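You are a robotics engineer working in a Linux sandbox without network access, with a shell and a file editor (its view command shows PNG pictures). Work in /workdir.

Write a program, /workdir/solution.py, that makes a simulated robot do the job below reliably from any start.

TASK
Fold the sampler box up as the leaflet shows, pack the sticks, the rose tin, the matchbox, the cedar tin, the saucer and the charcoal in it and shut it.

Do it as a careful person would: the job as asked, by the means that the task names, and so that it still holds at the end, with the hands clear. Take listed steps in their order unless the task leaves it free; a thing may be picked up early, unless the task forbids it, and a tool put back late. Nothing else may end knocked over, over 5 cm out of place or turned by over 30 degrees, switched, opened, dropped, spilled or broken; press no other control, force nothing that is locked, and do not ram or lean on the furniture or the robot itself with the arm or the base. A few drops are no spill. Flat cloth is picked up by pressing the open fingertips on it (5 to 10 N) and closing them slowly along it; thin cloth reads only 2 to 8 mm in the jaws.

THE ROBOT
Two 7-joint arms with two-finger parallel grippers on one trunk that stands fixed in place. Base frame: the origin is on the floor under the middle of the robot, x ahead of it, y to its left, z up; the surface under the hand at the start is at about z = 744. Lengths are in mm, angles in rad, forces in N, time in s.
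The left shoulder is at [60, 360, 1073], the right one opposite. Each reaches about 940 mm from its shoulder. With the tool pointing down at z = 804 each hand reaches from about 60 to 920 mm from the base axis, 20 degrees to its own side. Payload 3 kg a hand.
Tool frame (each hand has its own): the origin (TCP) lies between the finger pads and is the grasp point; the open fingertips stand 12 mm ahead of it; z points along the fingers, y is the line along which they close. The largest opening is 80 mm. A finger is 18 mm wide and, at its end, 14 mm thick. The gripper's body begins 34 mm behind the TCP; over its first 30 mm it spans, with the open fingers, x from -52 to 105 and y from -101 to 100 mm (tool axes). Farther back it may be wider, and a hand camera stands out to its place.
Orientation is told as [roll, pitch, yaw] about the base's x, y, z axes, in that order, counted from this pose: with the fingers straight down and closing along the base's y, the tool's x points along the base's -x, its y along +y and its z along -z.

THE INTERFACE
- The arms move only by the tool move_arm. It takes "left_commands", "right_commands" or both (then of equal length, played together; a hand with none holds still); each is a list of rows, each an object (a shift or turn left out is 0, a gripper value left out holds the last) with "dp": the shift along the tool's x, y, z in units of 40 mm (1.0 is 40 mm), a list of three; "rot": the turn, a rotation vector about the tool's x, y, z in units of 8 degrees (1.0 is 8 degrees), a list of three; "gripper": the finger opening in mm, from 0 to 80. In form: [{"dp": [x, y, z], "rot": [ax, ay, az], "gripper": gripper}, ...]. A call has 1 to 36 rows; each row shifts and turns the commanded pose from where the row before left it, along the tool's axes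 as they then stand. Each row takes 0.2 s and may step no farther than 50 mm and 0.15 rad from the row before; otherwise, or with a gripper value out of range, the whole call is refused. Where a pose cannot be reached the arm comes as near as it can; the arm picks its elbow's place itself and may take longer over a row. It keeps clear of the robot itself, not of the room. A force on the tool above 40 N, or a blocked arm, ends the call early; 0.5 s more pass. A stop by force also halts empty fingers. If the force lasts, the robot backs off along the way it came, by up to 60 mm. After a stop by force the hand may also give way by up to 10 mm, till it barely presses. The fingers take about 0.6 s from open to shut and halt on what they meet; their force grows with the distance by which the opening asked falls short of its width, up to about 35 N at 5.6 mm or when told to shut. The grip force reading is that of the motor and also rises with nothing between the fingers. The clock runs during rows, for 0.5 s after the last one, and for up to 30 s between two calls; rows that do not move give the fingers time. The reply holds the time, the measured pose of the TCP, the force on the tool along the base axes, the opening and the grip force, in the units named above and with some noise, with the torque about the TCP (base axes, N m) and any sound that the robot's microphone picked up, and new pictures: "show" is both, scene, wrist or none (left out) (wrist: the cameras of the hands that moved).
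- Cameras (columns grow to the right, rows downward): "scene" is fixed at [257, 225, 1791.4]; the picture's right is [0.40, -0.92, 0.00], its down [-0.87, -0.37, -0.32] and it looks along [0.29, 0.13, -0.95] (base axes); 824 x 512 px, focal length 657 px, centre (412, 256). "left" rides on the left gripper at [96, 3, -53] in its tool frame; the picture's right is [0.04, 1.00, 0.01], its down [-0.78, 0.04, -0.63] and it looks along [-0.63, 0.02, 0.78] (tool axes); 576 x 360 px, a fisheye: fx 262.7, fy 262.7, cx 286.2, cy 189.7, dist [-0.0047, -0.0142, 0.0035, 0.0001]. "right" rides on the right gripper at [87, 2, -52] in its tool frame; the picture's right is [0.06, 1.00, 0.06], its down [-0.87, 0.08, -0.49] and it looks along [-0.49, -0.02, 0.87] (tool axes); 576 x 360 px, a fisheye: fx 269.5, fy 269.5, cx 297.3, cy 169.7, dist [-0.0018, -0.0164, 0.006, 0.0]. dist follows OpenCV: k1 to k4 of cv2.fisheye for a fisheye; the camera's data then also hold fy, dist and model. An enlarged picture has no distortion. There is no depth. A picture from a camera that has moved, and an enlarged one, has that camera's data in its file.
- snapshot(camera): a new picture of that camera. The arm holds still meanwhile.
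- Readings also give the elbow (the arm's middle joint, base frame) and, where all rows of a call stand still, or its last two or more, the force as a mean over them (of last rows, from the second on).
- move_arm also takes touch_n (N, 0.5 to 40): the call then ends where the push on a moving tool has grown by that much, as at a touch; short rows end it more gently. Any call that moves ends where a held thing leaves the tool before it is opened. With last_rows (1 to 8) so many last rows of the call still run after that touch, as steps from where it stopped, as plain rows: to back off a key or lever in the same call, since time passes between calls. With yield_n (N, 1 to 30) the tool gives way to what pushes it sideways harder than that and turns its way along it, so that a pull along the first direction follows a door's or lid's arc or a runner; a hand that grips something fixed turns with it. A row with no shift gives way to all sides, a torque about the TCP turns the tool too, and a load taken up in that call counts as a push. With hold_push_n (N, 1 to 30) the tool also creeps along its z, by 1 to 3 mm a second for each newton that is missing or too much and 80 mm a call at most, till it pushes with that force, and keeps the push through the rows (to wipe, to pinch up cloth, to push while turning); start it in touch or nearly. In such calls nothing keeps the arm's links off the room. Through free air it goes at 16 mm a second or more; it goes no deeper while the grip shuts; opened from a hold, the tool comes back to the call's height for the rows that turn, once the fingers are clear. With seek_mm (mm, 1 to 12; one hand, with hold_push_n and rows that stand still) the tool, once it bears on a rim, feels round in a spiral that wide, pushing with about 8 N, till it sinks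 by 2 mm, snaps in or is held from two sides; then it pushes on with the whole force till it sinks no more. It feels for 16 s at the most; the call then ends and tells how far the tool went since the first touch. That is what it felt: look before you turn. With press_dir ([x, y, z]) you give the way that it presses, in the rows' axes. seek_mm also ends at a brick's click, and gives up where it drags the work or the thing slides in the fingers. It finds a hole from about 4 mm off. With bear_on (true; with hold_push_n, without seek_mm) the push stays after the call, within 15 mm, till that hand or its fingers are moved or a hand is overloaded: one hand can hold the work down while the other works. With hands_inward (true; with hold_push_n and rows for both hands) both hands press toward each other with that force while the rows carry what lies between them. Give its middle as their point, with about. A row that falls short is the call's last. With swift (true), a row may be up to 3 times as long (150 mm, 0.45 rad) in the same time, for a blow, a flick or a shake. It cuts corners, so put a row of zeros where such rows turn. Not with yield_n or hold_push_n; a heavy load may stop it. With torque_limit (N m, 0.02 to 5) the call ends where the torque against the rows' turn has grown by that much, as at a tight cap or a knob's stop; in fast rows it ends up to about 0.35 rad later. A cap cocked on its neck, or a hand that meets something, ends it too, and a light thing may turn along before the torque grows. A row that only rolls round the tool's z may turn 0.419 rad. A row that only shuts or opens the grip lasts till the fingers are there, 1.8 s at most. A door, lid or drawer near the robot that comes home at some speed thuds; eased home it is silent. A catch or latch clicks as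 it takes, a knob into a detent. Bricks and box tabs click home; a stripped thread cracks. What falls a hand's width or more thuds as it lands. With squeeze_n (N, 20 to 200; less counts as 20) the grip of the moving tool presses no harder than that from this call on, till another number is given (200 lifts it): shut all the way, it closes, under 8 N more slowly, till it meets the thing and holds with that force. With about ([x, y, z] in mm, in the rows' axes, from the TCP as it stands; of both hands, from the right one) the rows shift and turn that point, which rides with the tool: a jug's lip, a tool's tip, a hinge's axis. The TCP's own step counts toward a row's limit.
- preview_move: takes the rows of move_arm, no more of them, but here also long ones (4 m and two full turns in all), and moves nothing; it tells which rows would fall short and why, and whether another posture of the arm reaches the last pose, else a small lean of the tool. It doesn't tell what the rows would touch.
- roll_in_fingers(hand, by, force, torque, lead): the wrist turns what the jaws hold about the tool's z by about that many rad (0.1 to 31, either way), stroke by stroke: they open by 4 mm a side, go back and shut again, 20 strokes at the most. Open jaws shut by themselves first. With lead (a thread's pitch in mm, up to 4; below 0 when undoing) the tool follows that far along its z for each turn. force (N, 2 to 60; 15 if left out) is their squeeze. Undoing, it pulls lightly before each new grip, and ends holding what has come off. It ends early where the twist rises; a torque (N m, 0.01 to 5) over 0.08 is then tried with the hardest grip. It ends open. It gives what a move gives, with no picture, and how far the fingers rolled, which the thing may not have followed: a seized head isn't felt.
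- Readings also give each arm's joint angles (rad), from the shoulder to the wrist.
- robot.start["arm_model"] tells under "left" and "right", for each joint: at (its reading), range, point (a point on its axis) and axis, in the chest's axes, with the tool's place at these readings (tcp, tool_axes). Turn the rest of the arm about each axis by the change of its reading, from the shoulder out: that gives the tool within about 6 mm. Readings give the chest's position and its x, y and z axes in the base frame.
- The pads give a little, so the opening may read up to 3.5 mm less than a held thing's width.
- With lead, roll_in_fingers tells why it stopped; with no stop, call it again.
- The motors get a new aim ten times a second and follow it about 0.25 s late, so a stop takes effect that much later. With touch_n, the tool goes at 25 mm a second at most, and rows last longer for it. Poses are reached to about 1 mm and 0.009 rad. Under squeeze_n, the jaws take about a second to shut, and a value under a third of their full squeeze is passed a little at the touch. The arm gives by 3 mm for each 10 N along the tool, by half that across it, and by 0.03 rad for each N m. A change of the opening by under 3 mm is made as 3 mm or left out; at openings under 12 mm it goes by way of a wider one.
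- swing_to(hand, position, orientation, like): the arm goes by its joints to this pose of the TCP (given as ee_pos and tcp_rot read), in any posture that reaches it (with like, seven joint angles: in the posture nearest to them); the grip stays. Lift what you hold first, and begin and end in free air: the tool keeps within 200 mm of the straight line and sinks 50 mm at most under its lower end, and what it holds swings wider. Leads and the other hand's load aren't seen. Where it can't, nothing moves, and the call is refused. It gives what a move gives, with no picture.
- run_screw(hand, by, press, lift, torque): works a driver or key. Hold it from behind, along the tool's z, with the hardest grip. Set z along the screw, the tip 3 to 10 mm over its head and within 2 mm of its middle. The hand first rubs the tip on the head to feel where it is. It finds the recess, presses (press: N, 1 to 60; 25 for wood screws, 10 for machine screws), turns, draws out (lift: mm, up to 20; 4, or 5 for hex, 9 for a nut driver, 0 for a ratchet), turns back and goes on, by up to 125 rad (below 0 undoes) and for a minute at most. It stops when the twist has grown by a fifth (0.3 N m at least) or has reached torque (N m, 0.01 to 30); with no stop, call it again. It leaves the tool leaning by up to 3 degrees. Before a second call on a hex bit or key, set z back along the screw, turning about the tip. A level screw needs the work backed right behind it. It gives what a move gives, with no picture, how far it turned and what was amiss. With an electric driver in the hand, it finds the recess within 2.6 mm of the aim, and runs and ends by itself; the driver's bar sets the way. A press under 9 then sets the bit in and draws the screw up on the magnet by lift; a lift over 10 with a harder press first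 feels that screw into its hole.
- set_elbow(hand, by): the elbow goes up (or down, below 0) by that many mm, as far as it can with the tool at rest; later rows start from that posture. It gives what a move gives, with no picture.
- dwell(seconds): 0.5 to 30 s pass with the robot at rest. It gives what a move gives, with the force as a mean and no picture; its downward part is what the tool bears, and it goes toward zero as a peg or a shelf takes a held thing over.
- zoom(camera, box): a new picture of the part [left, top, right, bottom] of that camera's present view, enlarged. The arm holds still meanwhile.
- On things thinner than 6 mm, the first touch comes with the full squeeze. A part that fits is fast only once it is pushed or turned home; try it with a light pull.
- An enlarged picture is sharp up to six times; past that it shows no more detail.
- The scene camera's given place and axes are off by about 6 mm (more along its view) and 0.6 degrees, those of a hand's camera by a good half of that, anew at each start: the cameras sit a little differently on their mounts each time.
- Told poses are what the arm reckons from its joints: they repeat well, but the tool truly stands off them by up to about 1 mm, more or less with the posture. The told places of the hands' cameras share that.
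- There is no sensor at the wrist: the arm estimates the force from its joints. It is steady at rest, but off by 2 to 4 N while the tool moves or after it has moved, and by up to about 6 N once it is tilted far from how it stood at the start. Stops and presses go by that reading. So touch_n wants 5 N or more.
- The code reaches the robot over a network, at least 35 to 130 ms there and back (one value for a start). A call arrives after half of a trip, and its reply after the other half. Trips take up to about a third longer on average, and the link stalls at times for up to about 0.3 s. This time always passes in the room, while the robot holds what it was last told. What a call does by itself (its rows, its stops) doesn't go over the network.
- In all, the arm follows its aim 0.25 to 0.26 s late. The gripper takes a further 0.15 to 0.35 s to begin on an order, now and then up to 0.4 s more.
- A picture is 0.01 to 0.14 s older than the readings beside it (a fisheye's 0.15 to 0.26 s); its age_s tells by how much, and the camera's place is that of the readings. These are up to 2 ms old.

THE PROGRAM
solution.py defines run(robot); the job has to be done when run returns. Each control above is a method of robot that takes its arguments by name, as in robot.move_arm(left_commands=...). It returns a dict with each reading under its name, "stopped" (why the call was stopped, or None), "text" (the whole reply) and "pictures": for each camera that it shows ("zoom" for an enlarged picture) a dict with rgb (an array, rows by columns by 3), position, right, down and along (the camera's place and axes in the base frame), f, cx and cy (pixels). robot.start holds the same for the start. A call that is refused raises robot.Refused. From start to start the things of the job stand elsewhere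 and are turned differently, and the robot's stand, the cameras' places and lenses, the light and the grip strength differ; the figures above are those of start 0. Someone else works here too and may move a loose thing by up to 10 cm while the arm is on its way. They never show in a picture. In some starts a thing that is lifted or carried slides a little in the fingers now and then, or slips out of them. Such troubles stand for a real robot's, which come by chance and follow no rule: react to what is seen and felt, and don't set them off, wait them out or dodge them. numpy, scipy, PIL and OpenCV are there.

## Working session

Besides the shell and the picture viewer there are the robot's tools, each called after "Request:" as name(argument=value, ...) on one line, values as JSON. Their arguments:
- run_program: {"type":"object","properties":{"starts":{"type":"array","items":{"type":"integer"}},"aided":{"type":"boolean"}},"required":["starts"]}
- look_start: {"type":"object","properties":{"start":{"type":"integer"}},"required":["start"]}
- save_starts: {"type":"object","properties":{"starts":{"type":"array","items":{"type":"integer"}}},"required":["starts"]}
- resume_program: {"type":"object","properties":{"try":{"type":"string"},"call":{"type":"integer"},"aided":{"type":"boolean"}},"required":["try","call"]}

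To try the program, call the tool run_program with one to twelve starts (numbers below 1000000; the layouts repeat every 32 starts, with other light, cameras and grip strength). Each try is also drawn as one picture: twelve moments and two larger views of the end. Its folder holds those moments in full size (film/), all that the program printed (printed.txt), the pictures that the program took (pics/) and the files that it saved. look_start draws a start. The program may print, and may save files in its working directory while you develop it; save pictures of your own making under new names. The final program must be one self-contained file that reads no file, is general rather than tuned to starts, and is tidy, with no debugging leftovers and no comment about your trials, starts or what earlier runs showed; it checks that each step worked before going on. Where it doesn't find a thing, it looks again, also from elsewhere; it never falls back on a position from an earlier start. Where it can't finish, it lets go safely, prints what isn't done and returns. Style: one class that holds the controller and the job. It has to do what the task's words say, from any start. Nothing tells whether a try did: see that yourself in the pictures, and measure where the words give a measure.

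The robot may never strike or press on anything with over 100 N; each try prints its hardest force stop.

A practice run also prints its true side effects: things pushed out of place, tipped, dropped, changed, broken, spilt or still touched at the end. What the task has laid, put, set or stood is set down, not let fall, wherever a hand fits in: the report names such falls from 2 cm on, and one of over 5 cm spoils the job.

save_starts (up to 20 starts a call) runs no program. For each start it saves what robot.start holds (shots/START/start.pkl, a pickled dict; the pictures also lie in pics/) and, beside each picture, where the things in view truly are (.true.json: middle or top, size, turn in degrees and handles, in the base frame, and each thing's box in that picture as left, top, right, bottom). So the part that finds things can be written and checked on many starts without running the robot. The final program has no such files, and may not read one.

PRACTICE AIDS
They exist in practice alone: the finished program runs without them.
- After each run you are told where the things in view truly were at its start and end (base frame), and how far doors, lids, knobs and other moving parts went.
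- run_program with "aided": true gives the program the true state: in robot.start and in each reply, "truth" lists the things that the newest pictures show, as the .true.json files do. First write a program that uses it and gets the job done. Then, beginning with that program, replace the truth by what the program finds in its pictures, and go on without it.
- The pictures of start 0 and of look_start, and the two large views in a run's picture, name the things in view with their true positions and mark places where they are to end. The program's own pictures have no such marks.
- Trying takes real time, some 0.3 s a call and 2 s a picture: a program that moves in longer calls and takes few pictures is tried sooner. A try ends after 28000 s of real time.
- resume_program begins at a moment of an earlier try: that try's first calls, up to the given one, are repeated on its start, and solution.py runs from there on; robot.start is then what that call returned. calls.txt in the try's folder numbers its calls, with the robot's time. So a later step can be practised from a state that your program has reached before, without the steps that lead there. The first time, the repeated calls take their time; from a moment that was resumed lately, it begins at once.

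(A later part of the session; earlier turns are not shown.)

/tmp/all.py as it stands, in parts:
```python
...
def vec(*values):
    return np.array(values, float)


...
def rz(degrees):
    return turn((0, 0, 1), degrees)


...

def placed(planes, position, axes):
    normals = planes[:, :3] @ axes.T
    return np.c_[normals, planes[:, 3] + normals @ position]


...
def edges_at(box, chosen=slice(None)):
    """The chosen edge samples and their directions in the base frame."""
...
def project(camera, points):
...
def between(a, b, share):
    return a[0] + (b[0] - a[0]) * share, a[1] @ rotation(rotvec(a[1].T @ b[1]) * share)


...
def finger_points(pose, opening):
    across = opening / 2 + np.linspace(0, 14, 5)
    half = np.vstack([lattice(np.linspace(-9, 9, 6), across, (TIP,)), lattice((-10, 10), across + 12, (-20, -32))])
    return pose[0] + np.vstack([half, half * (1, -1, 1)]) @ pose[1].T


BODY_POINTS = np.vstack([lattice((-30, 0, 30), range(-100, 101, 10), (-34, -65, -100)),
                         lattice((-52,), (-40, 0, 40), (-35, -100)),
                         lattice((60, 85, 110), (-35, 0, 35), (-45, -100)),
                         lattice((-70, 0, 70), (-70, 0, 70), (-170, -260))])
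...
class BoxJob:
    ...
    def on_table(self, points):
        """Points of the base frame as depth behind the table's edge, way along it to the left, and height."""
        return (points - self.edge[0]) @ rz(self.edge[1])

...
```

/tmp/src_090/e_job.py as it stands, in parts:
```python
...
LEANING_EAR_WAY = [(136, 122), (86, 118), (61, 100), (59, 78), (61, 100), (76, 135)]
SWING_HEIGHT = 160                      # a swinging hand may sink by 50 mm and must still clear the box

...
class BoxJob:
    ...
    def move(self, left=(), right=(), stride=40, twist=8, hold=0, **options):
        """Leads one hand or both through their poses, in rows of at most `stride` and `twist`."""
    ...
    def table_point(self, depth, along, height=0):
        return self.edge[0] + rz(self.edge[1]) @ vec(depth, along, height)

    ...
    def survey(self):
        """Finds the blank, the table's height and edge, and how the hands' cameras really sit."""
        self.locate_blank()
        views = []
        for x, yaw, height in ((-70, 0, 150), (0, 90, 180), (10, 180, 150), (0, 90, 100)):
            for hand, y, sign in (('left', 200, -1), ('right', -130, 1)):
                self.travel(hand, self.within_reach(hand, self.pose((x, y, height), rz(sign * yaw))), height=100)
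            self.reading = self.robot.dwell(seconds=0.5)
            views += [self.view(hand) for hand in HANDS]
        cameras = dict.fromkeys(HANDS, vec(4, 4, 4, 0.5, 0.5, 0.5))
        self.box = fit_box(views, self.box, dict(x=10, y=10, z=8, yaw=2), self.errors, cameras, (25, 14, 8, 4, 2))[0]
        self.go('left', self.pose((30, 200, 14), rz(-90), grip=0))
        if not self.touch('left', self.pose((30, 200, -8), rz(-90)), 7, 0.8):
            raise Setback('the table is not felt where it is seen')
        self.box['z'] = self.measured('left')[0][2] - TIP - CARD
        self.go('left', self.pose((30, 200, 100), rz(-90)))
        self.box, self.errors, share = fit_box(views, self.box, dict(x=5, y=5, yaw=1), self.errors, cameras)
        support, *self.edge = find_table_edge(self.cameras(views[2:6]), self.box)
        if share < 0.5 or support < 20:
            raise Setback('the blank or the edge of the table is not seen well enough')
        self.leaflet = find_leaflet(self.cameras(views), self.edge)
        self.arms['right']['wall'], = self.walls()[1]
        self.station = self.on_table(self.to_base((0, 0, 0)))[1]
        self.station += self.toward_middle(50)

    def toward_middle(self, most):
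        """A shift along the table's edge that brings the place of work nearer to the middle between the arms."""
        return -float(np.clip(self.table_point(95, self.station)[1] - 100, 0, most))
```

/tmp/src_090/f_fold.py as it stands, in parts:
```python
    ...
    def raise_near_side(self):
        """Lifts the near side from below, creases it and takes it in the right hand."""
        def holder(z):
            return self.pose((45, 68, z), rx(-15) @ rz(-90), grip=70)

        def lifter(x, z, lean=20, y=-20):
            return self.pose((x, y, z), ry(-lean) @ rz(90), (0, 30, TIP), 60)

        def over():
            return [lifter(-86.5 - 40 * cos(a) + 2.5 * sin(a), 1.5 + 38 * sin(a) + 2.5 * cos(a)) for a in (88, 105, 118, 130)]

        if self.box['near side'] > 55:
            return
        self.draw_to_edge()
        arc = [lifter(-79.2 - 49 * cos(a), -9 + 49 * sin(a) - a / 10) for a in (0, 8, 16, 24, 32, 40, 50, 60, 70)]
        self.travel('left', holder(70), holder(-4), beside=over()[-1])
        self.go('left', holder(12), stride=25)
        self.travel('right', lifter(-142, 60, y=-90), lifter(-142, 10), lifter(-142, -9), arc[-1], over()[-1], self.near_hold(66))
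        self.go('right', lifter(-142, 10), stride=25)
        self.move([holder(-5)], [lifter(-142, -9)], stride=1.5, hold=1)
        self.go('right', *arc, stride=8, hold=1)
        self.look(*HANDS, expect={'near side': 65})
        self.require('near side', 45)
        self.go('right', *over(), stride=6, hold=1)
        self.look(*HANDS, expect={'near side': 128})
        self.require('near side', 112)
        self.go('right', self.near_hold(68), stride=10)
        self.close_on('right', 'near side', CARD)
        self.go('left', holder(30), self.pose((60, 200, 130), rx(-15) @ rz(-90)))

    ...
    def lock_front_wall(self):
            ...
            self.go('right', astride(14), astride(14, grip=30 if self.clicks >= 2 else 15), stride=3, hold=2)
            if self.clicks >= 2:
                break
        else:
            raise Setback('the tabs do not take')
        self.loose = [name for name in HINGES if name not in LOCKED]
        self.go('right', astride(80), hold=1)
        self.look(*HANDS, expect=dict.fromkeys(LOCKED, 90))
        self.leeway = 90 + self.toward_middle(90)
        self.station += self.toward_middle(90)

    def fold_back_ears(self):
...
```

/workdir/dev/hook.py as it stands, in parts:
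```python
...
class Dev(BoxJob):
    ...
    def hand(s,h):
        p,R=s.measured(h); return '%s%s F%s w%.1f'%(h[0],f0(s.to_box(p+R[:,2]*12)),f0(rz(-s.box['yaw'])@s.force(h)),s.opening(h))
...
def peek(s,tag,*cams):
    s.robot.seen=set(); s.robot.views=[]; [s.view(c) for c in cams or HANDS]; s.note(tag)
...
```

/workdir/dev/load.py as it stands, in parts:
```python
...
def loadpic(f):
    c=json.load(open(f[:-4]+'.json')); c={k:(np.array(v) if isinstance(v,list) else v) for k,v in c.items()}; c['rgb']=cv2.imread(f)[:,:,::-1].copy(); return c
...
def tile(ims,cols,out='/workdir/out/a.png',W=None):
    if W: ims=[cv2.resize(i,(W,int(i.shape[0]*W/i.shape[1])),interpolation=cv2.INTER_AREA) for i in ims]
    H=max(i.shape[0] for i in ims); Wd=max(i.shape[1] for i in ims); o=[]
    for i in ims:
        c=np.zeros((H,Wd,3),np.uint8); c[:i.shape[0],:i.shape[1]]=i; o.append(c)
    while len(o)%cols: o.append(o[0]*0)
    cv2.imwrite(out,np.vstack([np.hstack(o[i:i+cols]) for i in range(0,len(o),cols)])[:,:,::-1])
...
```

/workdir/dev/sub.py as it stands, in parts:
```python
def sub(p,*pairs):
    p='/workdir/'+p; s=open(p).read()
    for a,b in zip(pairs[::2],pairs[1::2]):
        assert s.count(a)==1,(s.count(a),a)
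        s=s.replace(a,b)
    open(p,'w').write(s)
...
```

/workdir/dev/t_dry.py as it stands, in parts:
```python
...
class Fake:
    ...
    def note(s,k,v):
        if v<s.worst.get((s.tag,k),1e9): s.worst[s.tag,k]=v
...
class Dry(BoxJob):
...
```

```bash
cd /workdir/dev; cat > t_left.py <<'E'
from t_dry import *
import t_dry
_ck=Fake.check
def check(s):
    _ck(s); p,R=s.cmd['left']
    for tag,P in (('b',BODY_POINTS@R.T+p),('f',finger_points((p,R),s.w['left']))):
        Q=(P-s.e[0])@rz(s.e[1]); Q=Q[Q[:,2]<36]
        if len(Q): k=Q[:,1].argmax(); s.note('@'+tag,430-(Q[k,1]-s.leaf-210))
    if hasattr(t_dry,'J'):
        Q=t_dry.J.on_table(edges_at(t_dry.J.box)[0]); Q=Q[Q[:,2]<33]; s.note('@box',430-(Q[:,1].max()-s.leaf-210))
Fake.check=check
_i=Dry.__init__
def init(s,r): _i(s,r); t_dry.J=s
Dry.__init__=init
from multiprocessing import Pool
for l in Pool(2).imap(dry,[int(a) for a in sys.argv[1:]] or range(32)): print(l,flush=True)
E
OMP_NUM_THREADS=1 python t_left.py 21 29 6 25 17 12; grep -n 'm #' ../runs/090_start21/log.txt | awk '/shut_lid/' | head -12; grep -n '!' ../runs/090_start21/log.txt | cut -c1-200
```

```text
21 545s 95..........,st,ro,ma,ce,sa,ch,ch  far side:elbow-1 back wall:@b-85  the flap:@b-22 t the lid:@b-67
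29 542s ma,95..........,st,ro,ma,ce,sa,ch :@box-25 ear space:@box-25 near side:@box-25 near side:@f-35  far side:@box-8 ront ears:@box-8 ront wall:@box-8 ront wall:@box-8 back ears:@box-8 back wall:@box-8 back wall:@b-154  lid flat:@f-0  far wing:@box-7 near wing:@box-8  the flap:@box-8  the flap:@f-55  the flap:@b-91 t the lid:@f-45 t the lid:@b-136
6 526s 95,120,95.....,120..,st,ro,ma,ce,sa,ch back wall:@b-115  the flap:@f-16  the flap:@b-52 t the lid:@f-6 t the lid:@b-97
25 527s 95,120,95.,170,95,145,120,200..,st,ro,ma,ce,sa,ch ront ears:elbow-1 back wall:@b-91  the flap:@b-28 t the lid:@b-73
17 544s st,95.......,145..,st,ro,ma,ce,sa,ch  far side:elbow-1 back wall:@b-48 t the lid:liml-1 t the lid:@b-31
12 566s ro,95..........,st,ro,ma,ce,sa,ch,ch near side:clear-2 back wall:@b-99  the flap:@b-36 t the lid:@b-81
403:    m #456 shut_lid:5 r[30 -43 148] F[1 0 0] w37.1 c490
405:    m #458 shut_lid:6 r[-25 -78 97] F[2 -0 1] w60.2 c567
407:    m #460 shut_lid:8 l[15 357 149] F[1 0 -1] w13.8 c409
409:    m #463 shut_lid:11 r[-25 -79 62] F[2 1 1] w60.2 c407
410:    m #464 shut_lid:12 r[-25 -78 59] F[1 -1 17] w60.2 c408
411:    m #465 shut_lid:13 l[15 359 12] F[0 -1 0] w13.8 r[-25 -78 59] F[1 -1 17] w60.2 c437
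412:    m #466 shut_lid:14 l[15 330 12] F[1 2 -2] w13.4 r[-25 -78 59] F[1 -1 17] w60.2 c410
413:    m #467 shut_lid:15 l[14 46 188] F[1 1 -0] w60.2 r[-25 -78 59] F[2 2 14] w60.2 c121
414:    m #468 shut_lid:16 l[15 54 81] F[3 1 1] w80.0 r[-25 -78 59] F[0 -2 16] w60.2 c153
415:    m #469 shut_lid:17 l[14 62 71] F[1 0 0] w80.0 r[-25 -78 59] F[1 -1 16] w60.2 c162
417:    m #472 shut_lid:20 r[-25 -80 60] F[2 0 -0] w60.2 c163
418:    m #473 shut_lid:21 r[-1 -136 84] F[2 1 -0] w60.2 c224
124:  ! #157 ['heard: click, click']
```

```bash
cd /workdir; dev/py <<'E'
from load import *
ims=[]
for f in sorted(glob.glob('/workdir/runs/090_start21/pics/*.png')):
    c=loadpic(f); 
    p=project(c,vec(625,468,761)[None])
    p=np.array(p[0] if isinstance(p,tuple) else p).reshape(-1)[:2]
    d=(vec(625,468,761)-c['position'])@c['along']
    H,W=c['rgb'].shape[:2]
    if d>0 and 5<p[0]<W-5 and 5<p[1]<H-5:
        x,y=int(p[0]),int(p[1]); im=cv2.copyMakeBorder(c['rgb'],40,40,40,40,0)[y:y+80,x:x+80]; im=cv2.resize(im,(160,160),interpolation=cv2.INTER_CUBIC); cv2.putText(im,f[-13:-4],(2,12),0,.4,(255,255,0),1); ims.append(im)
print(len(ims)); tile(ims,8)
E
```

```text
31
```

View /workdir/out/a.png

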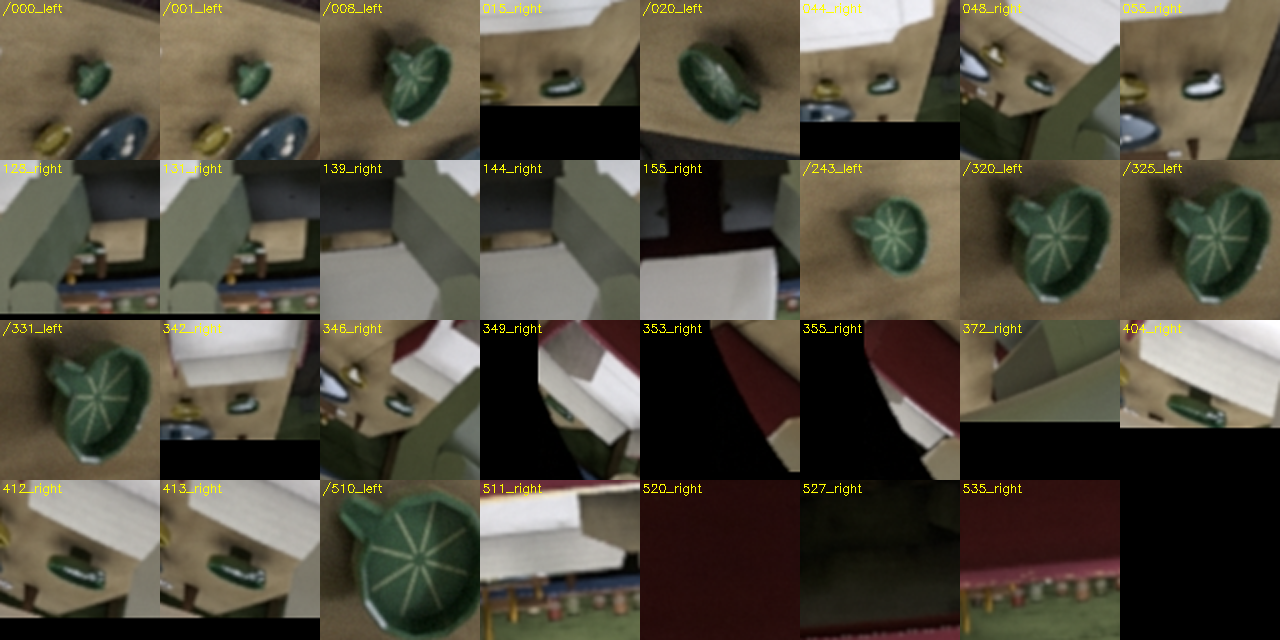

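```bash
cd /workdir; dev/py <<'E'
from sub import *
sub('src/e_job.py','''        self.station += self.toward_middle(50)

    def toward_middle(self, most):
        """A shift along the table's edge that brings the place of work nearer to the middle between the arms."""
        return -float(np.clip(self.table_point(95, self.station)[1] - 100, 0, most))
''','''        self.station -= max(self.to_the_right(50), self.station - self.leaflet - WORK_SPACE - FREED)

    def to_the_right(self, most):
        """How far the place of work should go to the right: toward the middle between the arms, and before the leaflet."""
        return float(np.clip(max(self.table_point(95, self.station)[1] - 100, self.station - self.leaflet - WORK_SPACE - FREED * (most < FREED)), 0, most))
''','''SWING_HEIGHT = 160 ''','''WORK_SPACE = 160                        # from the leaflet's right end; any farther left, the left hand gets among other things
FREED = 90                              # the room that is gained on the table as the front wall is rolled up
SWING_HEIGHT = 160 ''')
sub('src/f_fold.py','''        self.leeway = 90 + self.toward_middle(90)
        self.station += self.toward_middle(90)
''','''        self.leeway = FREED - self.to_the_right(FREED)
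        self.station -= self.to_the_right(FREED)
''')
E
cd dev; time OMP_NUM_THREADS=1 python t_left.py
```

```text
multiprocessing.pool.RemoteTraceback: 
"""
Traceback (most recent call last):
  File "/workdir/dev/t_dry.py", line 85, in dry
    j.leaflet=f.leaf=find_leaflet([mkview(st['pictures'][c],c,j.box) for c in HANDS],j.edge); j.arms['right']['wall'],=j.walls()[1]; f.A=j.arms; j.station=j.on_table(j.to_base((0,0,0)))[1]; j.station+=j.toward_middle(50)
                                                                                                                                                                                                         ^^^^^^^^^^^^^^^
AttributeError: 'Dry' object has no attribute 'toward_middle'
"""

The above exception was the direct cause of the following exception:

Traceback (most recent call last):
  File "/workdir/dev/t_left.py", line 16, in <module>
    for l in Pool(2).imap(dry,[int(a) for a in sys.argv[1:]] or range(32)): print(l,flush=True)
             ~~~~~~~~~~~~^^^^^^^^^^^^^^^^^^^^^^^^^^^^^^^^^^^^^^^^^^^^^^^^^
AttributeError: 'Dry' object has no attribute 'toward_middle'

real	0m0.895s
user	0m0.523s
sys	0m0.138s
```

```bash
cd /workdir; dev/py <<'E'
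from sub import *
s=open('/workdir/src/e_job.py').read()
i=s.index('        self.station -= max(self.to_the_right(50)')
s=s[:i]+'''        self.shift_station(50, WORK_SPACE + FREED)

    def shift_station(self, most, bound):
        """Takes the place of work to the right: toward the middle between the arms, and within bounds."""
        shift = max(np.clip(self.table_point(95, self.station)[1] - 100, 0, most), self.station - self.leaflet - bound)
        self.station -= shift
        return shift

'''
open('/workdir/src/e_job.py','w').write(s)
sub('src/f_fold.py','''        self.leeway = FREED - self.to_the_right(FREED)
        self.station -= self.to_the_right(FREED)
''','''        self.leeway = round(FREED - self.shift_station(FREED, WORK_SPACE))
''','self.move([holder(-5)]','self.move([holder(-3.5)]')
sub('dev/t_dry.py','j.station+=j.toward_middle(50)','j.shift_station(50,WORK_SPACE+FREED)')
E
tail -5 /tmp/src_090/e_job.py | cat -A | tail -3; head -3 src/f_fold.py; cd dev; time OMP_NUM_THREADS=1 python t_left.py; cd ..; for D in runs/090* runs/089*; do echo $D $(grep 'raise_near_sid:1[89]\|raise_near_sid:2[0-3]' $D/log.txt | grep ' m #' | grep -o ' l\[[^F]*F\[[^]]*\]' | head -4); done
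```

```text
        """A shift along the table's edge that brings the place of work nearer to the middle between the arms."""$
        return -float(np.clip(self.table_point(95, self.station)[1] - 100, 0, most))$
$
    # ----- Folding ----------------------------------------------------------------------------

    def near_hold(self, angle, pitch=0, rise=0):
0 628s ro,sa,95.,55.,145,95,145,120,95/-24,120.,Lst,Lst,ro,Lma,Lma,Lce,sa,Lch  the flap:jumpl-7
1 562s ch,95..........,st,ro,ma,ce,ce,sa,ch back wall:@b-1 cedar tin:limr-1
2 567s ce,95...,120,95..,200..,st,ro,ma,ce,sa,ch,ch  far side:elbow-1 back wall:@b-5
3 524s 95,95/-8,95,145.,95,120.,200..,st,ro,ma,ce,ce,sa,sa,ch FAIL pack the charcoal the right elbow would meet the wall [1889, 1814] near side:platr-6 ront ears:limr-1 back wall:@b-5  charcoal:jumpr-9  charcoal:elbow-4
4 607s sa,ch,95..........,st,ro,ro,ma,ce,ce,sa,ch back wall:@b-5
5 587s ce,95..........,st,ro,ro,ma,ma,ce,sa,ch back wall:@b-5  rose tin:limr-7
6 523s 95,145,95........,st,ro,ma,ce,sa,ch back wall:@b-5
7 609s st,sa,ch,95.......,120..,st,ro,ma,ma,ce,sa,ch  far side:elbow-1
8 564s ro,ce,95.......,75..,st,ro,ma,ce,sa,ch back wall:@b-5
9 543s ma,95,145,95.....,120..,st,ro,ma,ce,sa,ch back wall:@b-5
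10 553s 95,145,95.......,145,st,ro,ma,ma,ce,sa,sa,ch ront ears:limr-4 back wall:@b-5
11 614s st,ce,95..........,st,ro,ro,ma,ce,sa,sa,ch back wall:@b-3  rose tin:limr-1
12 564s ro,95..........,st,ro,ma,ce,sa,ch,ch near side:clear-2 back wall:@b-5
13 522s 95...,120,95..,200..,st,ro,ma,ce,sa,ch back wall:@b-5
14 564s ch,95..........,st,ro,ma,ce,ce,sa,ch  far side:elbow-1
15 562s sa,ch,95.......,145..,st,ro,ma,ce,sa,ch back wall:@b-5
16 565s ch,75,95......,120..,st,ro,ma,ma,ce,sa,ch back ears:liml-2 back wall:@b-1
17 543s st,95.......,170..,st,ro,ma,ce,sa,ch  far side:elbow-1 back wall:@b-5
18 545s ma,95...,170,95,170,120,200..,st,ro,ma,ce,sa,ch back wall:@b-5
19 547s ma,95,145,95........,st,ro,ma,ce,sa,ch back wall:@b-5
20 563s ma,ce,95.......,120..,st,ro,ma,ce,sa,ch back wall:@b-5 near wing:selfl-2
21 543s 95..........,st,ro,ma,ce,sa,ch,ch  far side:elbow-1 back wall:@b-5
22 621s Lch,95...,145,95,145,120,170..,Lst,Lro,ro,Lma,Lma,Lce,Lsa,Lch,Lch :wall-8 near wing:clear-7  the flap:liml-10
23 569s ma,95.......,200..,st,ro,ma,ce,ce,sa,ch  far side:elbow-2 back wall:@b-5
24 585s ma,sa,95.......,120..,st,ro,ma,ce,sa,ch,ch near side:leafr-5 back wall:@b-5
25 524s 95,120,95.,170,95,145,120,200..,st,ro,ma,ce,sa,ch ront ears:elbow-1 back wall:@b-5
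26 586s ce,ch,95,145,95,120,170,95,145,120,200..,st,st,ro,ma,ce,sa,ch back wall:@b-5
27 541s ro,95..........,st,ro,ma,ce,sa,ch back wall:@b-5
28 542s sa,95.......,145..,st,ro,ma,ce,sa,ch back ears:liml-0 back wall:@b-5
29 562s ma,95..........,st,ro,ma,ma,ce,sa,ch :@box-25 ear space:@box-25 ear space:jumpr-1 near side:@box-25 near side:@f-35  far side:elbow-1 ront ears:elbow-1 back wall:@b-5
30 545s 95,75..,95...,145..,st,ro,ma,ma,ce,sa,ch  far side:elbow-1 ront ears:elbow-1 back wall:@b-5 near wing:selfl-3
31 542s 95.......,120..,st,ro,ma,ce,ce,sa,ch back wall:@b-5
runs/090_start19 l[45 67 5] F[-6 5 24] l[48 67 5] F[0 1 22] l[45 68 5] F[4 -1 21]
runs/090_start20 l[46 68 5] F[-1 6 23] l[48 68 5] F[3 5 21] l[47 68 5] F[3 2 22]
runs/090_start21 l[45 67 5] F[-6 2 25] l[48 67 5] F[4 1 21] l[44 67 5] F[5 -1 21]
runs/090_start23 l[45 67 5] F[-3 4 26] l[46 67 5] F[3 1 27] l[45 67 5] F[2 -0 26]
runs/090_start24 l[46 67 5] F[-3 5 27] l[46 67 5] F[1 3 26] l[45 68 5] F[3 2 25]
runs/090_start25 l[45 68 5] F[-1 3 30] l[46 67 5] F[1 2 30] l[46 67 5] F[2 1 28]
runs/090_start26 l[45 68 5] F[-1 4 28] l[47 67 5] F[3 2 26] l[44 68 5] F[5 1 26]
runs/090_start27 l[45 68 5] F[-7 5 22] l[48 68 5] F[-0 3 22] l[45 67 5] F[1 1 22]
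runs/090_start28 l[45 67 5] F[-5 4 28] l[47 67 5] F[-0 4 26] l[46 67 5] F[1 3 25]
runs/090_start29 l[45 68 5] F[-5 3 24] l[48 68 5] F[2 2 22] l[45 68 5] F[2 1 22]
runs/090_start30 l[45 68 5] F[-5 4 25] l[47 68 5] F[1 2 24] l[45 67 5] F[-5 6 27] l[46 67 5] F[-4 5 27]
runs/090_start31 l[46 68 5] F[-6 7 25] l[47 68 5] F[0 4 25] l[45 68 5] F[-5 8 27] l[46 67 5] F[-4 6 26]
runs/089_start0 l[45 68 5] F[-4 2 30] l[46 68 5] F[1 1 30] l[45 68 5] F[2 -0 30]
runs/089_start11 l[45 68 5] F[-5 5 22] l[48 67 5] F[4 3 21] l[45 67 5] F[5 1 21]
runs/089_start15 l[45 68 5] F[-4 8 25] l[47 67 5] F[2 5 25] l[44 68 5] F[2 3 25]
runs/089_start16 l[45 68 5] F[-4 4 26] l[47 67 5] F[1 3 24] l[46 67 5] F[2 2 24]
runs/089_start17 l[45 68 5] F[-6 1 29] l[47 67 5] F[-0 -0 27] l[45 68 5] F[1 -2 26]
runs/089_start18 l[45 68 5] F[-1 4 36] l[46 68 5] F[1 3 35] l[46 67 5] F[1 1 34]
runs/089_start22 l[45 68 4] F[-0 6 34] l[46 68 5] F[3 4 34] l[47 68 5] F[3 2 34]
runs/089_start4 l[45 68 5] F[-2 4 20] l[48 67 5] F[3 1 21] l[45 68 5] F[4 -2 21]
runs/089_start5 l[46 68 5] F[-6 7 22] l[48 67 5] F[1 5 22] l[47 67 5] F[4 2 21]
runs/089_start9 l[45 68 5] F[-5 3 26] l[47 67 5] F[-0 2 25] l[46 67 5] F[-0 1 26]
real	4m47.476s
user	8m5.820s
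sys	0m0.763s
```

```bash
cd /workdir; cat src/c_arm.py | sed -n 1,137p; grep -B6 -A3 'SETBACK' runs/090_start30/log.txt | cut -c1-200
```

```text
# ---------------------------------------------------------------------------------------------
# Arms
# ---------------------------------------------------------------------------------------------

ARM_LENGTH = 719.0                      # shoulder to wrist, stretched
WRIST_BACK, WRIST_ASIDE = 207.0, 88.0   # the wrist's place behind and beside the TCP


def arm_of(start, hand):
    """The arm's model in the base frame, with a cautious guess of where the wall on the right is."""
    model = start['arm_model'][hand]
    chest, axes = vec(*start['chest position']), np.array(start['chest axes'])
    axis = np.array(model['axis']) @ axes
    return dict(at=vec(*model['at']), range=np.array(model['range']), point=np.array(model['point']) @ axes + chest,
                axis=axis / np.linalg.norm(axis, axis=1, keepdims=True), tcp=vec(*model['tcp']) @ axes + chest,
                tool=(np.array(model['tool_axes']) @ axes).T, side=1 if hand == 'left' else -1, wall=vec(0, 1, 0, -590))


def forward(arm, joints):
    """For many postures at once: TCP, tool axes, a point on each joint, and the Jacobian."""
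    axes, shift = np.tile(np.eye(3), (len(joints), 1, 1)), np.zeros((len(joints), 3))
    points, spins = [], []
    for point, axis, angle in zip(arm['point'], arm['axis'], (joints - arm['at']).T):
        points.append(axes @ point + shift)
        spins.append(axes @ axis)
        axes = axes @ rotation(np.outer(angle, axis))
        shift = points[-1] - axes @ point
    tcp, points, spins = axes @ arm['tcp'] + shift, np.stack(points, 1), np.stack(spins, 1)
    jacobian = np.concatenate([np.cross(spins, tcp[:, None] - points) / 1000, spins], 2).transpose(0, 2, 1)
    return tcp, axes @ arm['tool'], points, jacobian


def solve(arm, joints, pose, rounds):
    """The postures nearest to the given ones that reach the pose, and by how much each misses it."""
    for _ in range(rounds):
        tcp, axes, _, jacobian = forward(arm, joints)
        miss = np.concatenate([(pose[0] - tcp) / 1000, rotvec(pose[1] @ axes.transpose(0, 2, 1))], 1)
        back = jacobian.transpose(0, 2, 1)
        step = (back @ np.linalg.solve(jacobian @ back + 1e-5 * np.eye(6), miss[..., None]))[..., 0]
        joints = np.clip(joints + step / np.maximum(abs(step).max(1, keepdims=True) / 0.3, 1), *arm['range'].T)
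    return joints, abs(miss).max(1)


def between(a, b, share):
    return a[0] + (b[0] - a[0]) * share, a[1] @ rotation(rotvec(a[1].T @ b[1]) * share)


def backed(pose, distance, grip=None):
    """The pose drawn back along the fingers."""
    return pose[0] - distance * pose[1][:, 2], pose[1], grip


def raised(pose, height, grip=None):
    return pose[0] + vec(0, 0, height), pose[1], grip


def steps_between(a, b, stride, twist):
    angle = math.degrees(np.linalg.norm(rotvec(a[1].T @ b[1])))
    return max(1, math.ceil(np.linalg.norm(b[0] - a[0]) / stride), math.ceil(angle / twist))


def balls(arm, joints, also=None):
    """Middles and radii of balls that stand for the forearm, the wrist and the hand, the last `also` at another pose."""
    tcp, axes, points, jacobian = forward(arm, joints)
    elbow, wrist = points[:, 3], points[:, 4]
    forearm, motor = arm['side'] * jacobian[:, 3:, 4], -arm['side'] * jacobian[:, 3:, 5]
    parts = [(elbow + 60 * jacobian[:, 3:, 3], 66), (elbow - 60 * jacobian[:, 3:, 3], 66), (wrist + 280 * forearm, 62),
             (wrist + 190 * forearm + 30 * motor, 55), (wrist + 90 * forearm + 85 * motor, 38), (wrist + 80 * motor, 55), (wrist, 55)]
    hands = [(tcp, axes)] + ([(also[0][None], also[1][None])] if also else [])
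    parts += [(tcp + axes @ vec(*at), radius) for tcp, axes in hands for at, radius in (
        ((0, 0, -250), 50), ((0, 0, -200), 46), ((0, 0, -150), 46), ((0, 72, -65), 34), ((0, -72, -65), 34),
        ((-10, 0, -75), 44), ((92, 0, -65), 28), ((0, 0, -10), 25))]
    return np.stack([middle for middle, _ in parts], 1), vec(*[radius for _, radius in parts])


def clearance(ours, theirs):
    """The least gap between either forearm and the other arm with its hand."""
    gaps = np.linalg.norm(ours[0][:, :, None] - theirs[0][:, None], axis=-1) - ours[1][:, None] - theirs[1]
    return np.minimum(gaps[:, :7].min((1, 2)), gaps[:, :, :7].min((1, 2)))


def off_wall(arm, parts, count=None):
    """How well each posture keeps its first `count` balls off the wall on the right; 1 is ample."""
    return ((parts[0] @ arm['wall'][:3] - arm['wall'][3] - parts[1])[:, :count].min(1) - 20) / 30


def comfort(arm, joints, other):
    """How far each posture is from limits, singular poses, collisions and an awkward elbow; 1 is ample."""
    _, _, points, jacobian = forward(arm, joints)
    parts, elbow = balls(arm, joints), points[:, 3] - arm['point'][0]
    shoulder = points[:, 1:2] + vec(60, -60)[:, None] * jacobian[:, None, 3:, 1], vec(66, 66)
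    return np.min([np.minimum(joints - arm['range'][:, 0], arm['range'][:, 1] - joints).min(1) / 0.35,
                   np.linalg.svd(jacobian, compute_uv=False)[:, -1] / 0.07,
                   (clearance(parts, other) - 25) / 50 if other else np.ones(len(joints)),
                   (clearance(parts, shoulder) - 20) / 40, off_wall(arm, parts, 10),
                   (elbow[:, 2] + 130) / 120, (elbow[:, 0] + 260) / 60], 0)


def good_postures(arm, now, poses, other=None):
    """Postures at the first pose from which the arm can follow all the poses, with their comfort, the best first."""
    toward = -arm['side'] * math.radians(bearing(poses[0][0] - arm['point'][0]))
    seeds = [now] + [(toward + swivel, lean, -swivel, 2.0, 0.5 * swivel * lean, 1.0, roll)
                     for swivel in np.arange(-1.8, 1.9, 0.3) for lean in (-0.4, 0.3, 0.8) for roll in (-2.4, 0.8)]
    first, miss = solve(arm, np.array(seeds), poses[0], 30)
    first = first[miss < 1e-3]
    if not len(first):
        return []
    joints, worst = first, comfort(arm, first, other)
    for share in (0.3, 0.5, 0.7):
        worst = np.minimum(worst, off_wall(arm, balls(arm, now + share * (first - now))) + 0.3)
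    for a, b in zip(poses, poses[1:]):
        count = steps_between(a, b, 30, 8)
        for k in range(count):
            joints, miss = solve(arm, joints, between(a, b, (k + 1) / count), 3)
            worst = np.minimum(worst, comfort(arm, joints, other) - 100 * miss)
    start = forward(arm, now[None])[0]
    bulge = np.linalg.norm(forward(arm, (first + now) / 2)[0] - (start + poses[0][0]) / 2, axis=1)
    outward = balls(arm, joints)[0][:, 1:6, 1].mean(1) * arm['side']
    score = np.minimum(worst, 1) - np.maximum(bulge - 50, 0) / 60 + outward / 400 - 0.03 * abs(first - now).max(1)
    return [(first[k], worst[k]) for k in np.argsort(-score) if worst[k] > 0.05]


def spare_reach(arm, pose):
    offset = pose[0] - WRIST_BACK * pose[1][:, 2] - arm['point'][0]
    along = offset @ pose[1][:, 2]
    return ARM_LENGTH - math.hypot(math.sqrt(offset @ offset - along ** 2) - WRIST_ASIDE, along)


def lattice(xs, ys, zs):
    return np.stack(np.meshgrid(xs, ys, zs), -1).reshape(-1, 3).astype(float)


def finger_points(pose, opening):
    across = opening / 2 + np.linspace(0, 14, 5)
    half = np.vstack([lattice(np.linspace(-9, 9, 6), across, (TIP,)), lattice((-10, 10), across + 12, (-20, -32))])
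    return pose[0] + np.vstack([half, half * (1, -1, 1)]) @ pose[1].T

    m #58 travel r[-113 -90 149] F[1 1 -1] w0.0 [0.9 -0.0 -0.0 2.7 -0.8 0.4 0.2] [104 -302 1391]
    m #59 raise_near_sid:18 r[-114 -20 21] F[1 1 -1] w60.2 c114
    m #60 raise_near_sid:19 l[45 68 5] F[-5 4 25] w69.2 r[-114 -19 1] F[1 0 -2] w60.2 c115
    m #61 raise_near_sid:20 l[47 68 5] F[1 2 24] w69.2 r[-69 -19 40] F[-5 1 -0] w60.8 c92
  L #63 raise_near_sid:21 0.92 mv[2 -0 1] err[0.3 -0.0 -0.1] y-0.2 NS=68
    m #64 raise_near_sid:23 r[-51 -20 47] F[1 1 -1] w60.2 c88
!! SETBACK stopped in row 6 (left hand): the force on the tool passed its limit at 40 N (the readings are from after the stop); the commanded pose is now the mea [('raise_near_side', 1333), ('go', 100
  L #67 setback  err[31.0 4.6 -0.1] y4.8 NS=68(58)
    m #69 let_go:10 r[-66 -21 89] F[1 1 -2] w60.2 c82
    m #70 let_go:10 l[47 79 48] F[-1 0 -1] w69.7 c96
--
    m #401 reach_for:23 r[-15 -200 94] F[2 -0 -0] w59.6 c541
  A #402 r mat[-0.1 1.9 0.4]y-0 mv0
    m #403 take:4 r[-14 -200 26] F[0 1 -0] w59.6 c559
    m #404 take:5 r[-14 -200 4] F[2 -0 -0] w59.6 c565
    m #405 take:7 r[-14 -200 4] F[2 -0 -0] w0.0 c565
    m #406 take:7 r[-14 -200 4] F[2 0 -0] w59.9 c565
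!! SETBACK the matchbox is not between the fingers [('pack', 1886), ('carry', 1821), ('take', 1841), ('close_on', 1026)]
  L #409 setback  err[-0.6 -0.1 -0.1] y-0.2
    m #411 let_go:10 r[-14 -201 48] F[1 0 -1] w59.9 c555
    m #412 review:5 l[-160 482 258] F[-1 1 -1] w80.1 c558
```

```bash
cd /workdir; grep -B4 -A1 'SETBACK' runs/090_start31/log.txt | cut -c1-170; dev/sm 12; grep -n '^ *6[3-6]\b' runs/090_start30/calls.txt | cut -c1-300; for D in runs/090* runs/089*; do echo $D $(grep 'raise_near_sid:2[34]' $D/log.txt | head -2 | cut -c 25-); done
```

```text
    m #59 raise_near_sid:19 l[46 68 5] F[-6 7 25] w69.7 r[-114 -20 1] F[-0 2 1] w59.8 c132
    m #60 raise_near_sid:20 l[47 68 5] F[0 4 25] w69.7 r[-70 -19 40] F[-6 2 -0] w60.5 c109
  L #62 raise_near_sid:21 0.91 mv[2 -0 0] err[0.3 0.6 -0.3] y0.3 NS=67
    m #63 raise_near_sid:23 r[-53 -19 48] F[1 -0 2] w59.8 c106
!! SETBACK stopped in row 6 (left hand): the force on the tool passed its limit at 40 N (the readings are from after the stop); the commanded pose is now the mea [('raise
  L #66 setback  err[34.6 6.5 -0.3] y5.3 NS=67(52)
## runs/090_start19 == END MARK 484 940s
## runs/090_start20 == END MARK 582 1080s
  pack_sticks 321  the sticks is not between the fingers [('pack', 1886), ('carry', 1821), ('take', 1841), ('close_on', 1026)]
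  pack_sticks 321  the sticks is not held by its middle [('pack', 1886), ('carry', 1821), ('take', 1844)]
## runs/090_start21 == END MARK 490 901s
## runs/090_start23 == END MARK 502 980s
## runs/090_start24 == END MARK 529 1027s
  pack_rose_tin 334  the rose tin is not between the fingers [('pack', 1886), ('carry', 1821), ('take', 1841), ('close_on', 1026)]
## runs/090_start25 == END MARK 489 929s
  raise_far_side 69  the blank slid in the fingers [('raise_far_side', 1361)]
## runs/090_start26 == END MARK 517 1000s
## runs/090_start27 == END MARK 489 932s
## runs/090_start28 == END MARK 552 1012s
  clear_space 27  something slipped out of the fingers [('clear_space', 1874), ('carry', 1825), ('go', 1006), ('move', 976)]
  pack_cedar_tin 420  something slipped out of the fingers [('pack', 1886), ('carry', 1825), ('go', 1006), ('move', 976)]
## runs/090_start29 == END MARK 488 909s
## runs/090_start30 == END MARK 550 1017s
  raise_near_side 44  stopped in row 6 (left hand): the force on the tool passed its limit at 40 N (the readings are from after the stop); the commanded pose is now the mea [('raise_near_side', 1333),
  pack_matchbox 378  the matchbox is not between the fingers [('pack', 1886), ('carry', 1821), ('take', 1841), ('close_on', 1026)]
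## runs/090_start31 == END MARK 517 967s
  raise_near_side 43  stopped in row 6 (left hand): the force on the tool passed its limit at 40 N (the readings are from after the stop); the commanded pose is now the mea [('raise_near_side', 1333),
63:63 96.9 s snapshot
64:64 98.9 s move_arm
65:65 98.9 s snapshot
66:66 99.0 s snapshot
runs/090_start19 :23 l[45 68 5] F[4 -1 21] w69.8 r[-33 -20 39] F[-3 3 0] w60.5 c94 4 0.97 mv[1 -1 1] err[-0.9 0.7 -0.3] y-0.5 NS=133
runs/090_start20 d:23 l[47 68 5] F[3 2 22] w69.8 r[-33 -19 40] F[-3 2 2] w60.7 c97 24 0.96 mv[2 -1 1] err[0.9 0.0 -0.4] y0.3 NS=132
runs/090_start21 :23 l[44 67 5] F[5 -1 21] w70.1 r[-33 -20 39] F[-6 2 3] w60.8 c56 4 0.95 mv[1 -0 1] err[0.7 -0.7 -0.5] y0.1 NS=133
runs/090_start23 :23 l[45 67 5] F[2 -0 26] w70.3 r[-33 -20 39] F[-8 0 4] w60.7 c75 4 0.97 mv[1 -1 1] err[-0.7 0.2 -0.3] y-0.6 NS=132
runs/090_start24 :23 l[45 68 5] F[3 2 25] w70.0 r[-32 -19 40] F[-6 -0 0] w60.2 c144 4 0.98 mv[1 -1 1] err[-0.5 -0.6 -0.2] y0.3 NS=132
runs/090_start25 :23 l[46 67 5] F[2 1 28] w70.3 r[-32 -20 39] F[-3 0 3] w60.7 c108 4 0.96 mv[1 -1 0] err[0.7 0.3 -0.8] y-0.3 NS=132
runs/090_start26 d:23 l[44 68 5] F[5 1 26] w70.0 r[-32 -20 40] F[-7 -1 1] w60.9 c115 24 0.87 mv[-0 -0 0] err[-0.6 -0.3 -0.4] y0.2 NS=132(134)
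runs/090_start27 :23 l[45 67 5] F[1 1 22] w70.0 r[-33 -20 40] F[-4 -1 0] w60.8 c73 4 0.96 mv[1 -1 1] err[-1.6 0.6 -0.5] y-0.1 NS=132
runs/090_start28 d:23 l[46 67 5] F[1 3 25] w70.6 r[-32 -19 40] F[-7 -1 -0] w60.5 c114 24 0.92 mv[2 -1 1] err[0.0 0.3 -0.1] y-0.2 NS=132
runs/090_start29 :23 l[45 68 5] F[2 1 22] w69.9 r[-33 -20 40] F[-4 -0 2] w60.4 c55 4 0.98 mv[1 -1 1] err[-0.2 -0.6 -0.3] y0.3 NS=133
runs/090_start30 :23 r[-51 -20 47] F[1 1 -1] w60.2 c88 d:23 l[47 67 5] F[-2 4 26] w69.7 r[-32 -20 40] F[-4 -1 1] w60.5 c79
runs/090_start31 :23 r[-53 -19 48] F[1 -0 2] w59.8 c106 d:23 l[46 67 5] F[-2 4 26] w70.0 r[-32 -20 40] F[-4 -0 1] w60.2 c101
runs/089_start0 :23 l[45 68 5] F[2 -0 30] w69.4 r[-32 -19 40] F[-4 -2 3] w60.2 c89 24 0.96 mv[1 -0 0] err[0.1 -0.3 -0.8] y0.1 NS=133
runs/089_start11 :23 l[45 67 5] F[5 1 21] w69.7 r[-33 -19 40] F[-7 1 3] w60.1 c91 24 0.95 mv[1 -1 1] err[-0.8 -0.7 0.1] y-0.4 NS=133
runs/089_start15 :23 l[44 68 5] F[2 3 25] w69.0 r[-32 -19 39] F[-6 -1 0] w60.5 c123 4 0.98 mv[1 -1 0] err[-0.5 -0.3 -0.7] y0.4 NS=133
runs/089_start16 :23 l[46 67 5] F[2 2 24] w69.8 r[-32 -19 40] F[-5 1 2] w59.8 c124 4 0.93 mv[1 -1 1] err[-0.6 0.1 -0.2] y0.2 NS=133
runs/089_start17 :23 l[45 68 5] F[1 -2 26] w69.6 r[-32 -20 40] F[-6 -0 0] w61.1 c81 4 0.95 mv[1 -1 0] err[-0.4 -0.3 -0.4] y0.3 NS=133
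runs/089_start18 :23 l[46 67 5] F[1 1 34] w69.7 r[-33 -20 40] F[-6 -2 3] w60.3 c123 4 0.94 mv[1 -1 0] err[0.4 0.5 -0.2] y-0.4 NS=132
runs/089_start22 d:23 l[47 68 5] F[3 2 34] w70.6 r[-33 -19 39] F[-4 -0 3] w60.5 c116 24 0.95 mv[2 -1 1] err[1.1 -0.1 0.0] y0.4 NS=131
runs/089_start4 d:23 l[45 68 5] F[4 -2 21] w69.4 r[-32 -19 40] F[-4 -0 3] w60.5 c106 24 0.96 mv[1 -1 1] err[-0.5 -0.5 -0.2] y-0.1 NS=133
runs/089_start5 :23 l[47 67 5] F[4 2 21] w70.1 r[-33 -19 40] F[-4 -2 1] w60.6 c96 4 0.95 mv[2 -2 1] err[-1.1 0.7 0.4] y-0.3 NS=133
runs/089_start9 :23 l[46 67 5] F[-0 1 26] w70.3 r[-32 -20 39] F[-7 -1 1] w60.9 c99 4 0.97 mv[1 -1 1] err[-0.2 -0.6 0.3] y0.2 NS=133
```

```bash
cd /workdir; cat dev/build; cat > dev/x.py <<'E'
_go=Dev.go
def go(s,hand,*poses,**k):
    if hand=='right' and len(poses)==4 and k.get('stride')==6:
        for p in poses:
            a=s.aim[hand]
            for f in (1/3,2/3,1):
                _go(s,hand,(*between(a,p,f),None),stride=6); s.p('   X',s.hand('left'),s.hand('right'),s.reading['left_ft_torque'],s.reading['left_joint angles'])
            s.peek('x')
        return s.reading
    return _go(s,hand,*poses,**k)
Dev.go=go
E
sed -i 's/holder(-3.5)/holder(-5)/' src/f_fold.py; X=dev/x.py STOP=raise_far_side MF=0 dev/build 090_start30 44
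```

```text
#!/bin/bash
# build [final] | build [TRY CALL [NEXTSTEP]] ; env STOP=step, X=extra.py
cd /workdir
if [ "$1" = final ]; then cat src/*.py > solution.py; else cat src/*.py dev/hook.py $X > solution.py
[ -n "$MF" ] && echo "MAXFAIL=$MF" >> solution.py
[ -n "$STOP" ] && echo "STOP='$STOP'" >> solution.py
[ -n "$2" ] && python3 -c "
import pickle
s=pickle.loads(pickle.load(open('runs/$1/states.pkl','rb'))[$2])
if '$3': s['next']='$3'
print('STATE=',repr(pickle.dumps(s)))" >> solution.py; fi
python3 -m py_compile solution.py
```

Request:
resume_program(try="090_start30", call=44, aided=true)

```text
start 30: the program ran to its end; ended at 115 s after 45 calls; force stops 0; side effects: sampler left side is still touched; picture: runs/091_start30/film.png
truly, at the start (base frame, mm): sampler box middle [453.0, 62.0, 735.0], turned -5.0 degrees; sticks middle [546.0, -298.0, 744.0], turned -7.0 degrees; sampler box inside top [453.0, 63.0, 737.0], turned -5.0 degrees; rose tin middle [406.0, -373.0, 745.0], turned 23.0 degrees; matchbox middle [746.0, -334.0, 742.0], turned -73.0 degrees; cedar tin middle [416.0, -221.0, 745.0], turned 131.0 degrees; saucer middle [503.0, -418.0, 742.0], turned 24.0 degrees; charcoal middle [581.0, -413.0, 744.0], turned 48.0 degrees; sampler box front wall middle [443.0, -49.0, 735.0], turned to -0.0 degrees (shut 90.0, open 0.0); sampler box wall top middle [441.0, -77.0, 735.0], turned to -0.0 degrees (shut 90.0, open 0.0); sampler box inner wall middle [439.0, -104.0, 735.0], turned to 0.0 degrees (shut 90.0, open 0.0); sampler box right front ear middle [554.0, -60.0, 735.0], turned to -0.0 degrees (shut 90.0, open 0.0); sampler box right side middle [563.0, 52.0, 735.0], turned to 0.0 degrees (shut 90.0,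 open 0.0); sampler box left front ear middle [332.0, -41.0, 735.0], turned to -0.0 degrees (shut 90.0, open 0.0); box leaflet middle [753.0, 8.0, 867.0], turned -96.0 degrees; sampler box left side middle [342.0, 71.0, 735.0], turned to -0.0 degrees (shut 90.0, open 0.0)
truly, at the end (base frame, mm): sampler box middle [452.0, 61.0, 735.0], turned -4.0 degrees; sticks middle [546.0, -298.0, 744.0], turned -7.0 degrees; sampler box inside top [453.0, 63.0, 737.0], turned -4.0 degrees; rose tin middle [406.0, -373.0, 745.0], turned 23.0 degrees; cedar tin middle [416.0, -221.0, 745.0], turned 131.0 degrees; charcoal middle [581.0, -413.0, 744.0], turned 48.0 degrees; sampler box left side middle [357.0, 68.0, 758.0], turned to 68.0 degrees (shut 90.0, open 0.0); sampler box left front ear middle [349.0, -44.0, 758.0], turned to 0.0 degrees (shut 90.0, open 0.0); sampler box left back ear middle [365.0, 179.0, 758.0], turned to 0.0 degrees (shut 90.0, open 0.0); sampler box front wall middle [444.0, -50.0, 735.0], turned to 0.0 degrees (shut 90.0, open 0.0); sampler box right lid wing middle [570.0, 273.0, 735.0], turned to 0.0 degrees (shut 90.0, open 0.0); sampler box lid middle [469.0, 278.0, 735.0], turned to 0.0 degrees (shut 90.0, open 0.0); sampler box wall top middle [442.0, -78.0, 735.0], turned to -0.0 degrees (shut 90.0, open 0.0); sampler box back wall middle [461.0, 172.0, 735.0], turned to 0.0 degrees (shut 90.0, open 0.0); sampler box right back ear middle [571.0, 163.0, 736.0], turned to 1.3 degrees (shut 90.0, open 0.0); sampler box inner wall middle [440.0, -105.0, 735.0], turned to 0.0 degrees (shut 90.0, open 0.0)
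truly, parts that move: sampler box front wall turns from 90 (shut) to 0 (open) degrees: -0 at the start, -0 to -0 on the way, 0 at the end; sampler box wall top turns from 90 (shut) to 0 (open) degrees: -0 at the start, -0 to -0 on the way, -0 at the end; sampler box inner wall turns from 90 (shut) to 0 (open) degrees: 0 at the start, 0 to 0 on the way, 0 at the end; sampler box right front ear turns from 90 (shut) to 0 (open) degrees: -0 at the start, -0 to -0 on the way, 0 at the end; sampler box right side turns from 90 (shut) to 0 (open) degrees: 0 at the start, 0 to 0 on the way, 0 at the end; sampler box left front ear turns from 90 (shut) to 0 (open) degrees: -0 at the start, -0 to -0 on the way, 0 at the end; sampler box left side turns from 90 (shut) to 0 (open) degrees: -0 at the start, -0 to 133.3 on the way, 68 at the end; sampler box lid turns from 90 (shut) to 0 (open) degrees: 0 at the start, 0 to 0 on the way, 0 at the end
```

```bash
cd /workdir; grep '   X\|  L ' runs/091_start30/log.txt | cut -c1-190
```

```text
  L #53 draw_to_edge:20 0.89 mv[1 -1 -0] err[-0.5 0.6 -0.1] y-0.6
  L #63 raise_near_sid:21 0.91 mv[1 -0 1] err[0.5 0.3 -0.1] y-0.2 NS=69
   X l[47 68 5] F[1 3 26] w69.7 r[-68 -19 42] F[-4 2 -3] w61.0 [0.05, 0.26, 0.49] [2.405, -1.037, -2.178, 2.265, -1.299, 0.552, -0.469]
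   X l[47 67 5] F[0 3 28] w69.7 r[-63 -19 45] F[-5 3 -5] w61.0 [0.04, 0.27, 0.75] [2.407, -1.035, -2.178, 2.265, -1.3, 0.55, -0.464]
   X l[47 67 5] F[1 2 27] w69.7 r[-59 -20 48] F[-3 1 -4] w61.0 [0.02, 0.28, 0.73] [2.407, -1.037, -2.178, 2.265, -1.3, 0.55, -0.464]
  L #68 x  err[1.5 -0.7 -0.1] y0.8 NS=69(88)
   X l[47 67 5] F[1 3 27] w69.7 r[-55 -20 48] F[-3 -1 0] w60.8 [0.03, 0.27, 0.7] [2.407, -1.037, -2.178, 2.264, -1.3, 0.55, -0.464]
   X l[47 67 5] F[1 3 28] w69.7 r[-51 -20 48] F[-4 -1 -1] w60.8 [0.04, 0.23, 0.68] [2.407, -1.037, -2.178, 2.264, -1.3, 0.55, -0.464]
   X l[47 67 5] F[1 3 27] w69.7 r[-47 -20 47] F[-4 -0 -0] w60.8 [0.02, 0.26, 0.67] [2.407, -1.037, -2.178, 2.264, -1.299, 0.55, -0.466]
  L #73 x  err[1.5 -0.7 -0.1] y0.8 NS=69(107)
   X l[47 67 5] F[1 3 28] w69.7 r[-44 -20 47] F[-3 -1 -0] w60.8 [0.03, 0.26, 0.67] [2.407, -1.037, -2.178, 2.264, -1.299, 0.55, -0.466]
   X l[47 67 5] F[1 3 27] w69.7 r[-41 -20 45] F[-3 -0 1] w60.8 [0.04, 0.28, 0.68] [2.407, -1.037, -2.178, 2.264, -1.299, 0.55, -0.466]
   X l[47 67 5] F[2 3 27] w69.7 r[-39 -20 44] F[-4 -2 1] w60.8 [0.04, 0.25, 0.62] [2.407, -1.037, -2.178, 2.264, -1.299, 0.552, -0.468]
  L #78 x  err[1.5 -0.7 -0.1] y-0.2 NS=69(121)
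   X l[47 67 5] F[1 3 27] w69.7 r[-36 -20 43] F[-2 -1 1] w60.5 [0.04, 0.26, 0.64] [2.407, -1.037, -2.178, 2.264, -1.299, 0.552, -0.468]
   X l[47 67 5] F[2 3 27] w69.7 r[-34 -20 41] F[-4 0 1] w60.8 [0.04, 0.25, 0.64] [2.407, -1.037, -2.178, 2.264, -1.299, 0.552, -0.468]
   X l[47 67 5] F[2 3 27] w69.7 r[-32 -19 40] F[-4 -0 1] w60.8 [0.04, 0.28, 0.63] [2.407, -1.037, -2.178, 2.264, -1.299, 0.552, -0.468]
  L #83 x  err[1.5 -0.7 -0.1] y-0.2 NS=69(133)
  L #85 raise_near_sid:24 0.94 mv[1 -1 0] err[0.1 0.4 -0.1] y-0.7 NS=133
```

```bash
cd /workdir; cat > dev/x.py <<'E'
_go=Dev.go
def go(s,hand,*poses,**k):
    if hand=='right' and len(poses)==4 and k.get('stride')==6:
        s.p('   X',s.reading['text'].replace('\n',' | '))
        try: return _go(s,hand,*poses,**k)
        finally: s.p('   X',s.reading['text'].replace('\n',' | '))
    return _go(s,hand,*poses,**k)
Dev.go=go
E
X=dev/x.py STOP=raise_far_side MF=0 dev/build 090_start30 44
```

```text
(no output)
```

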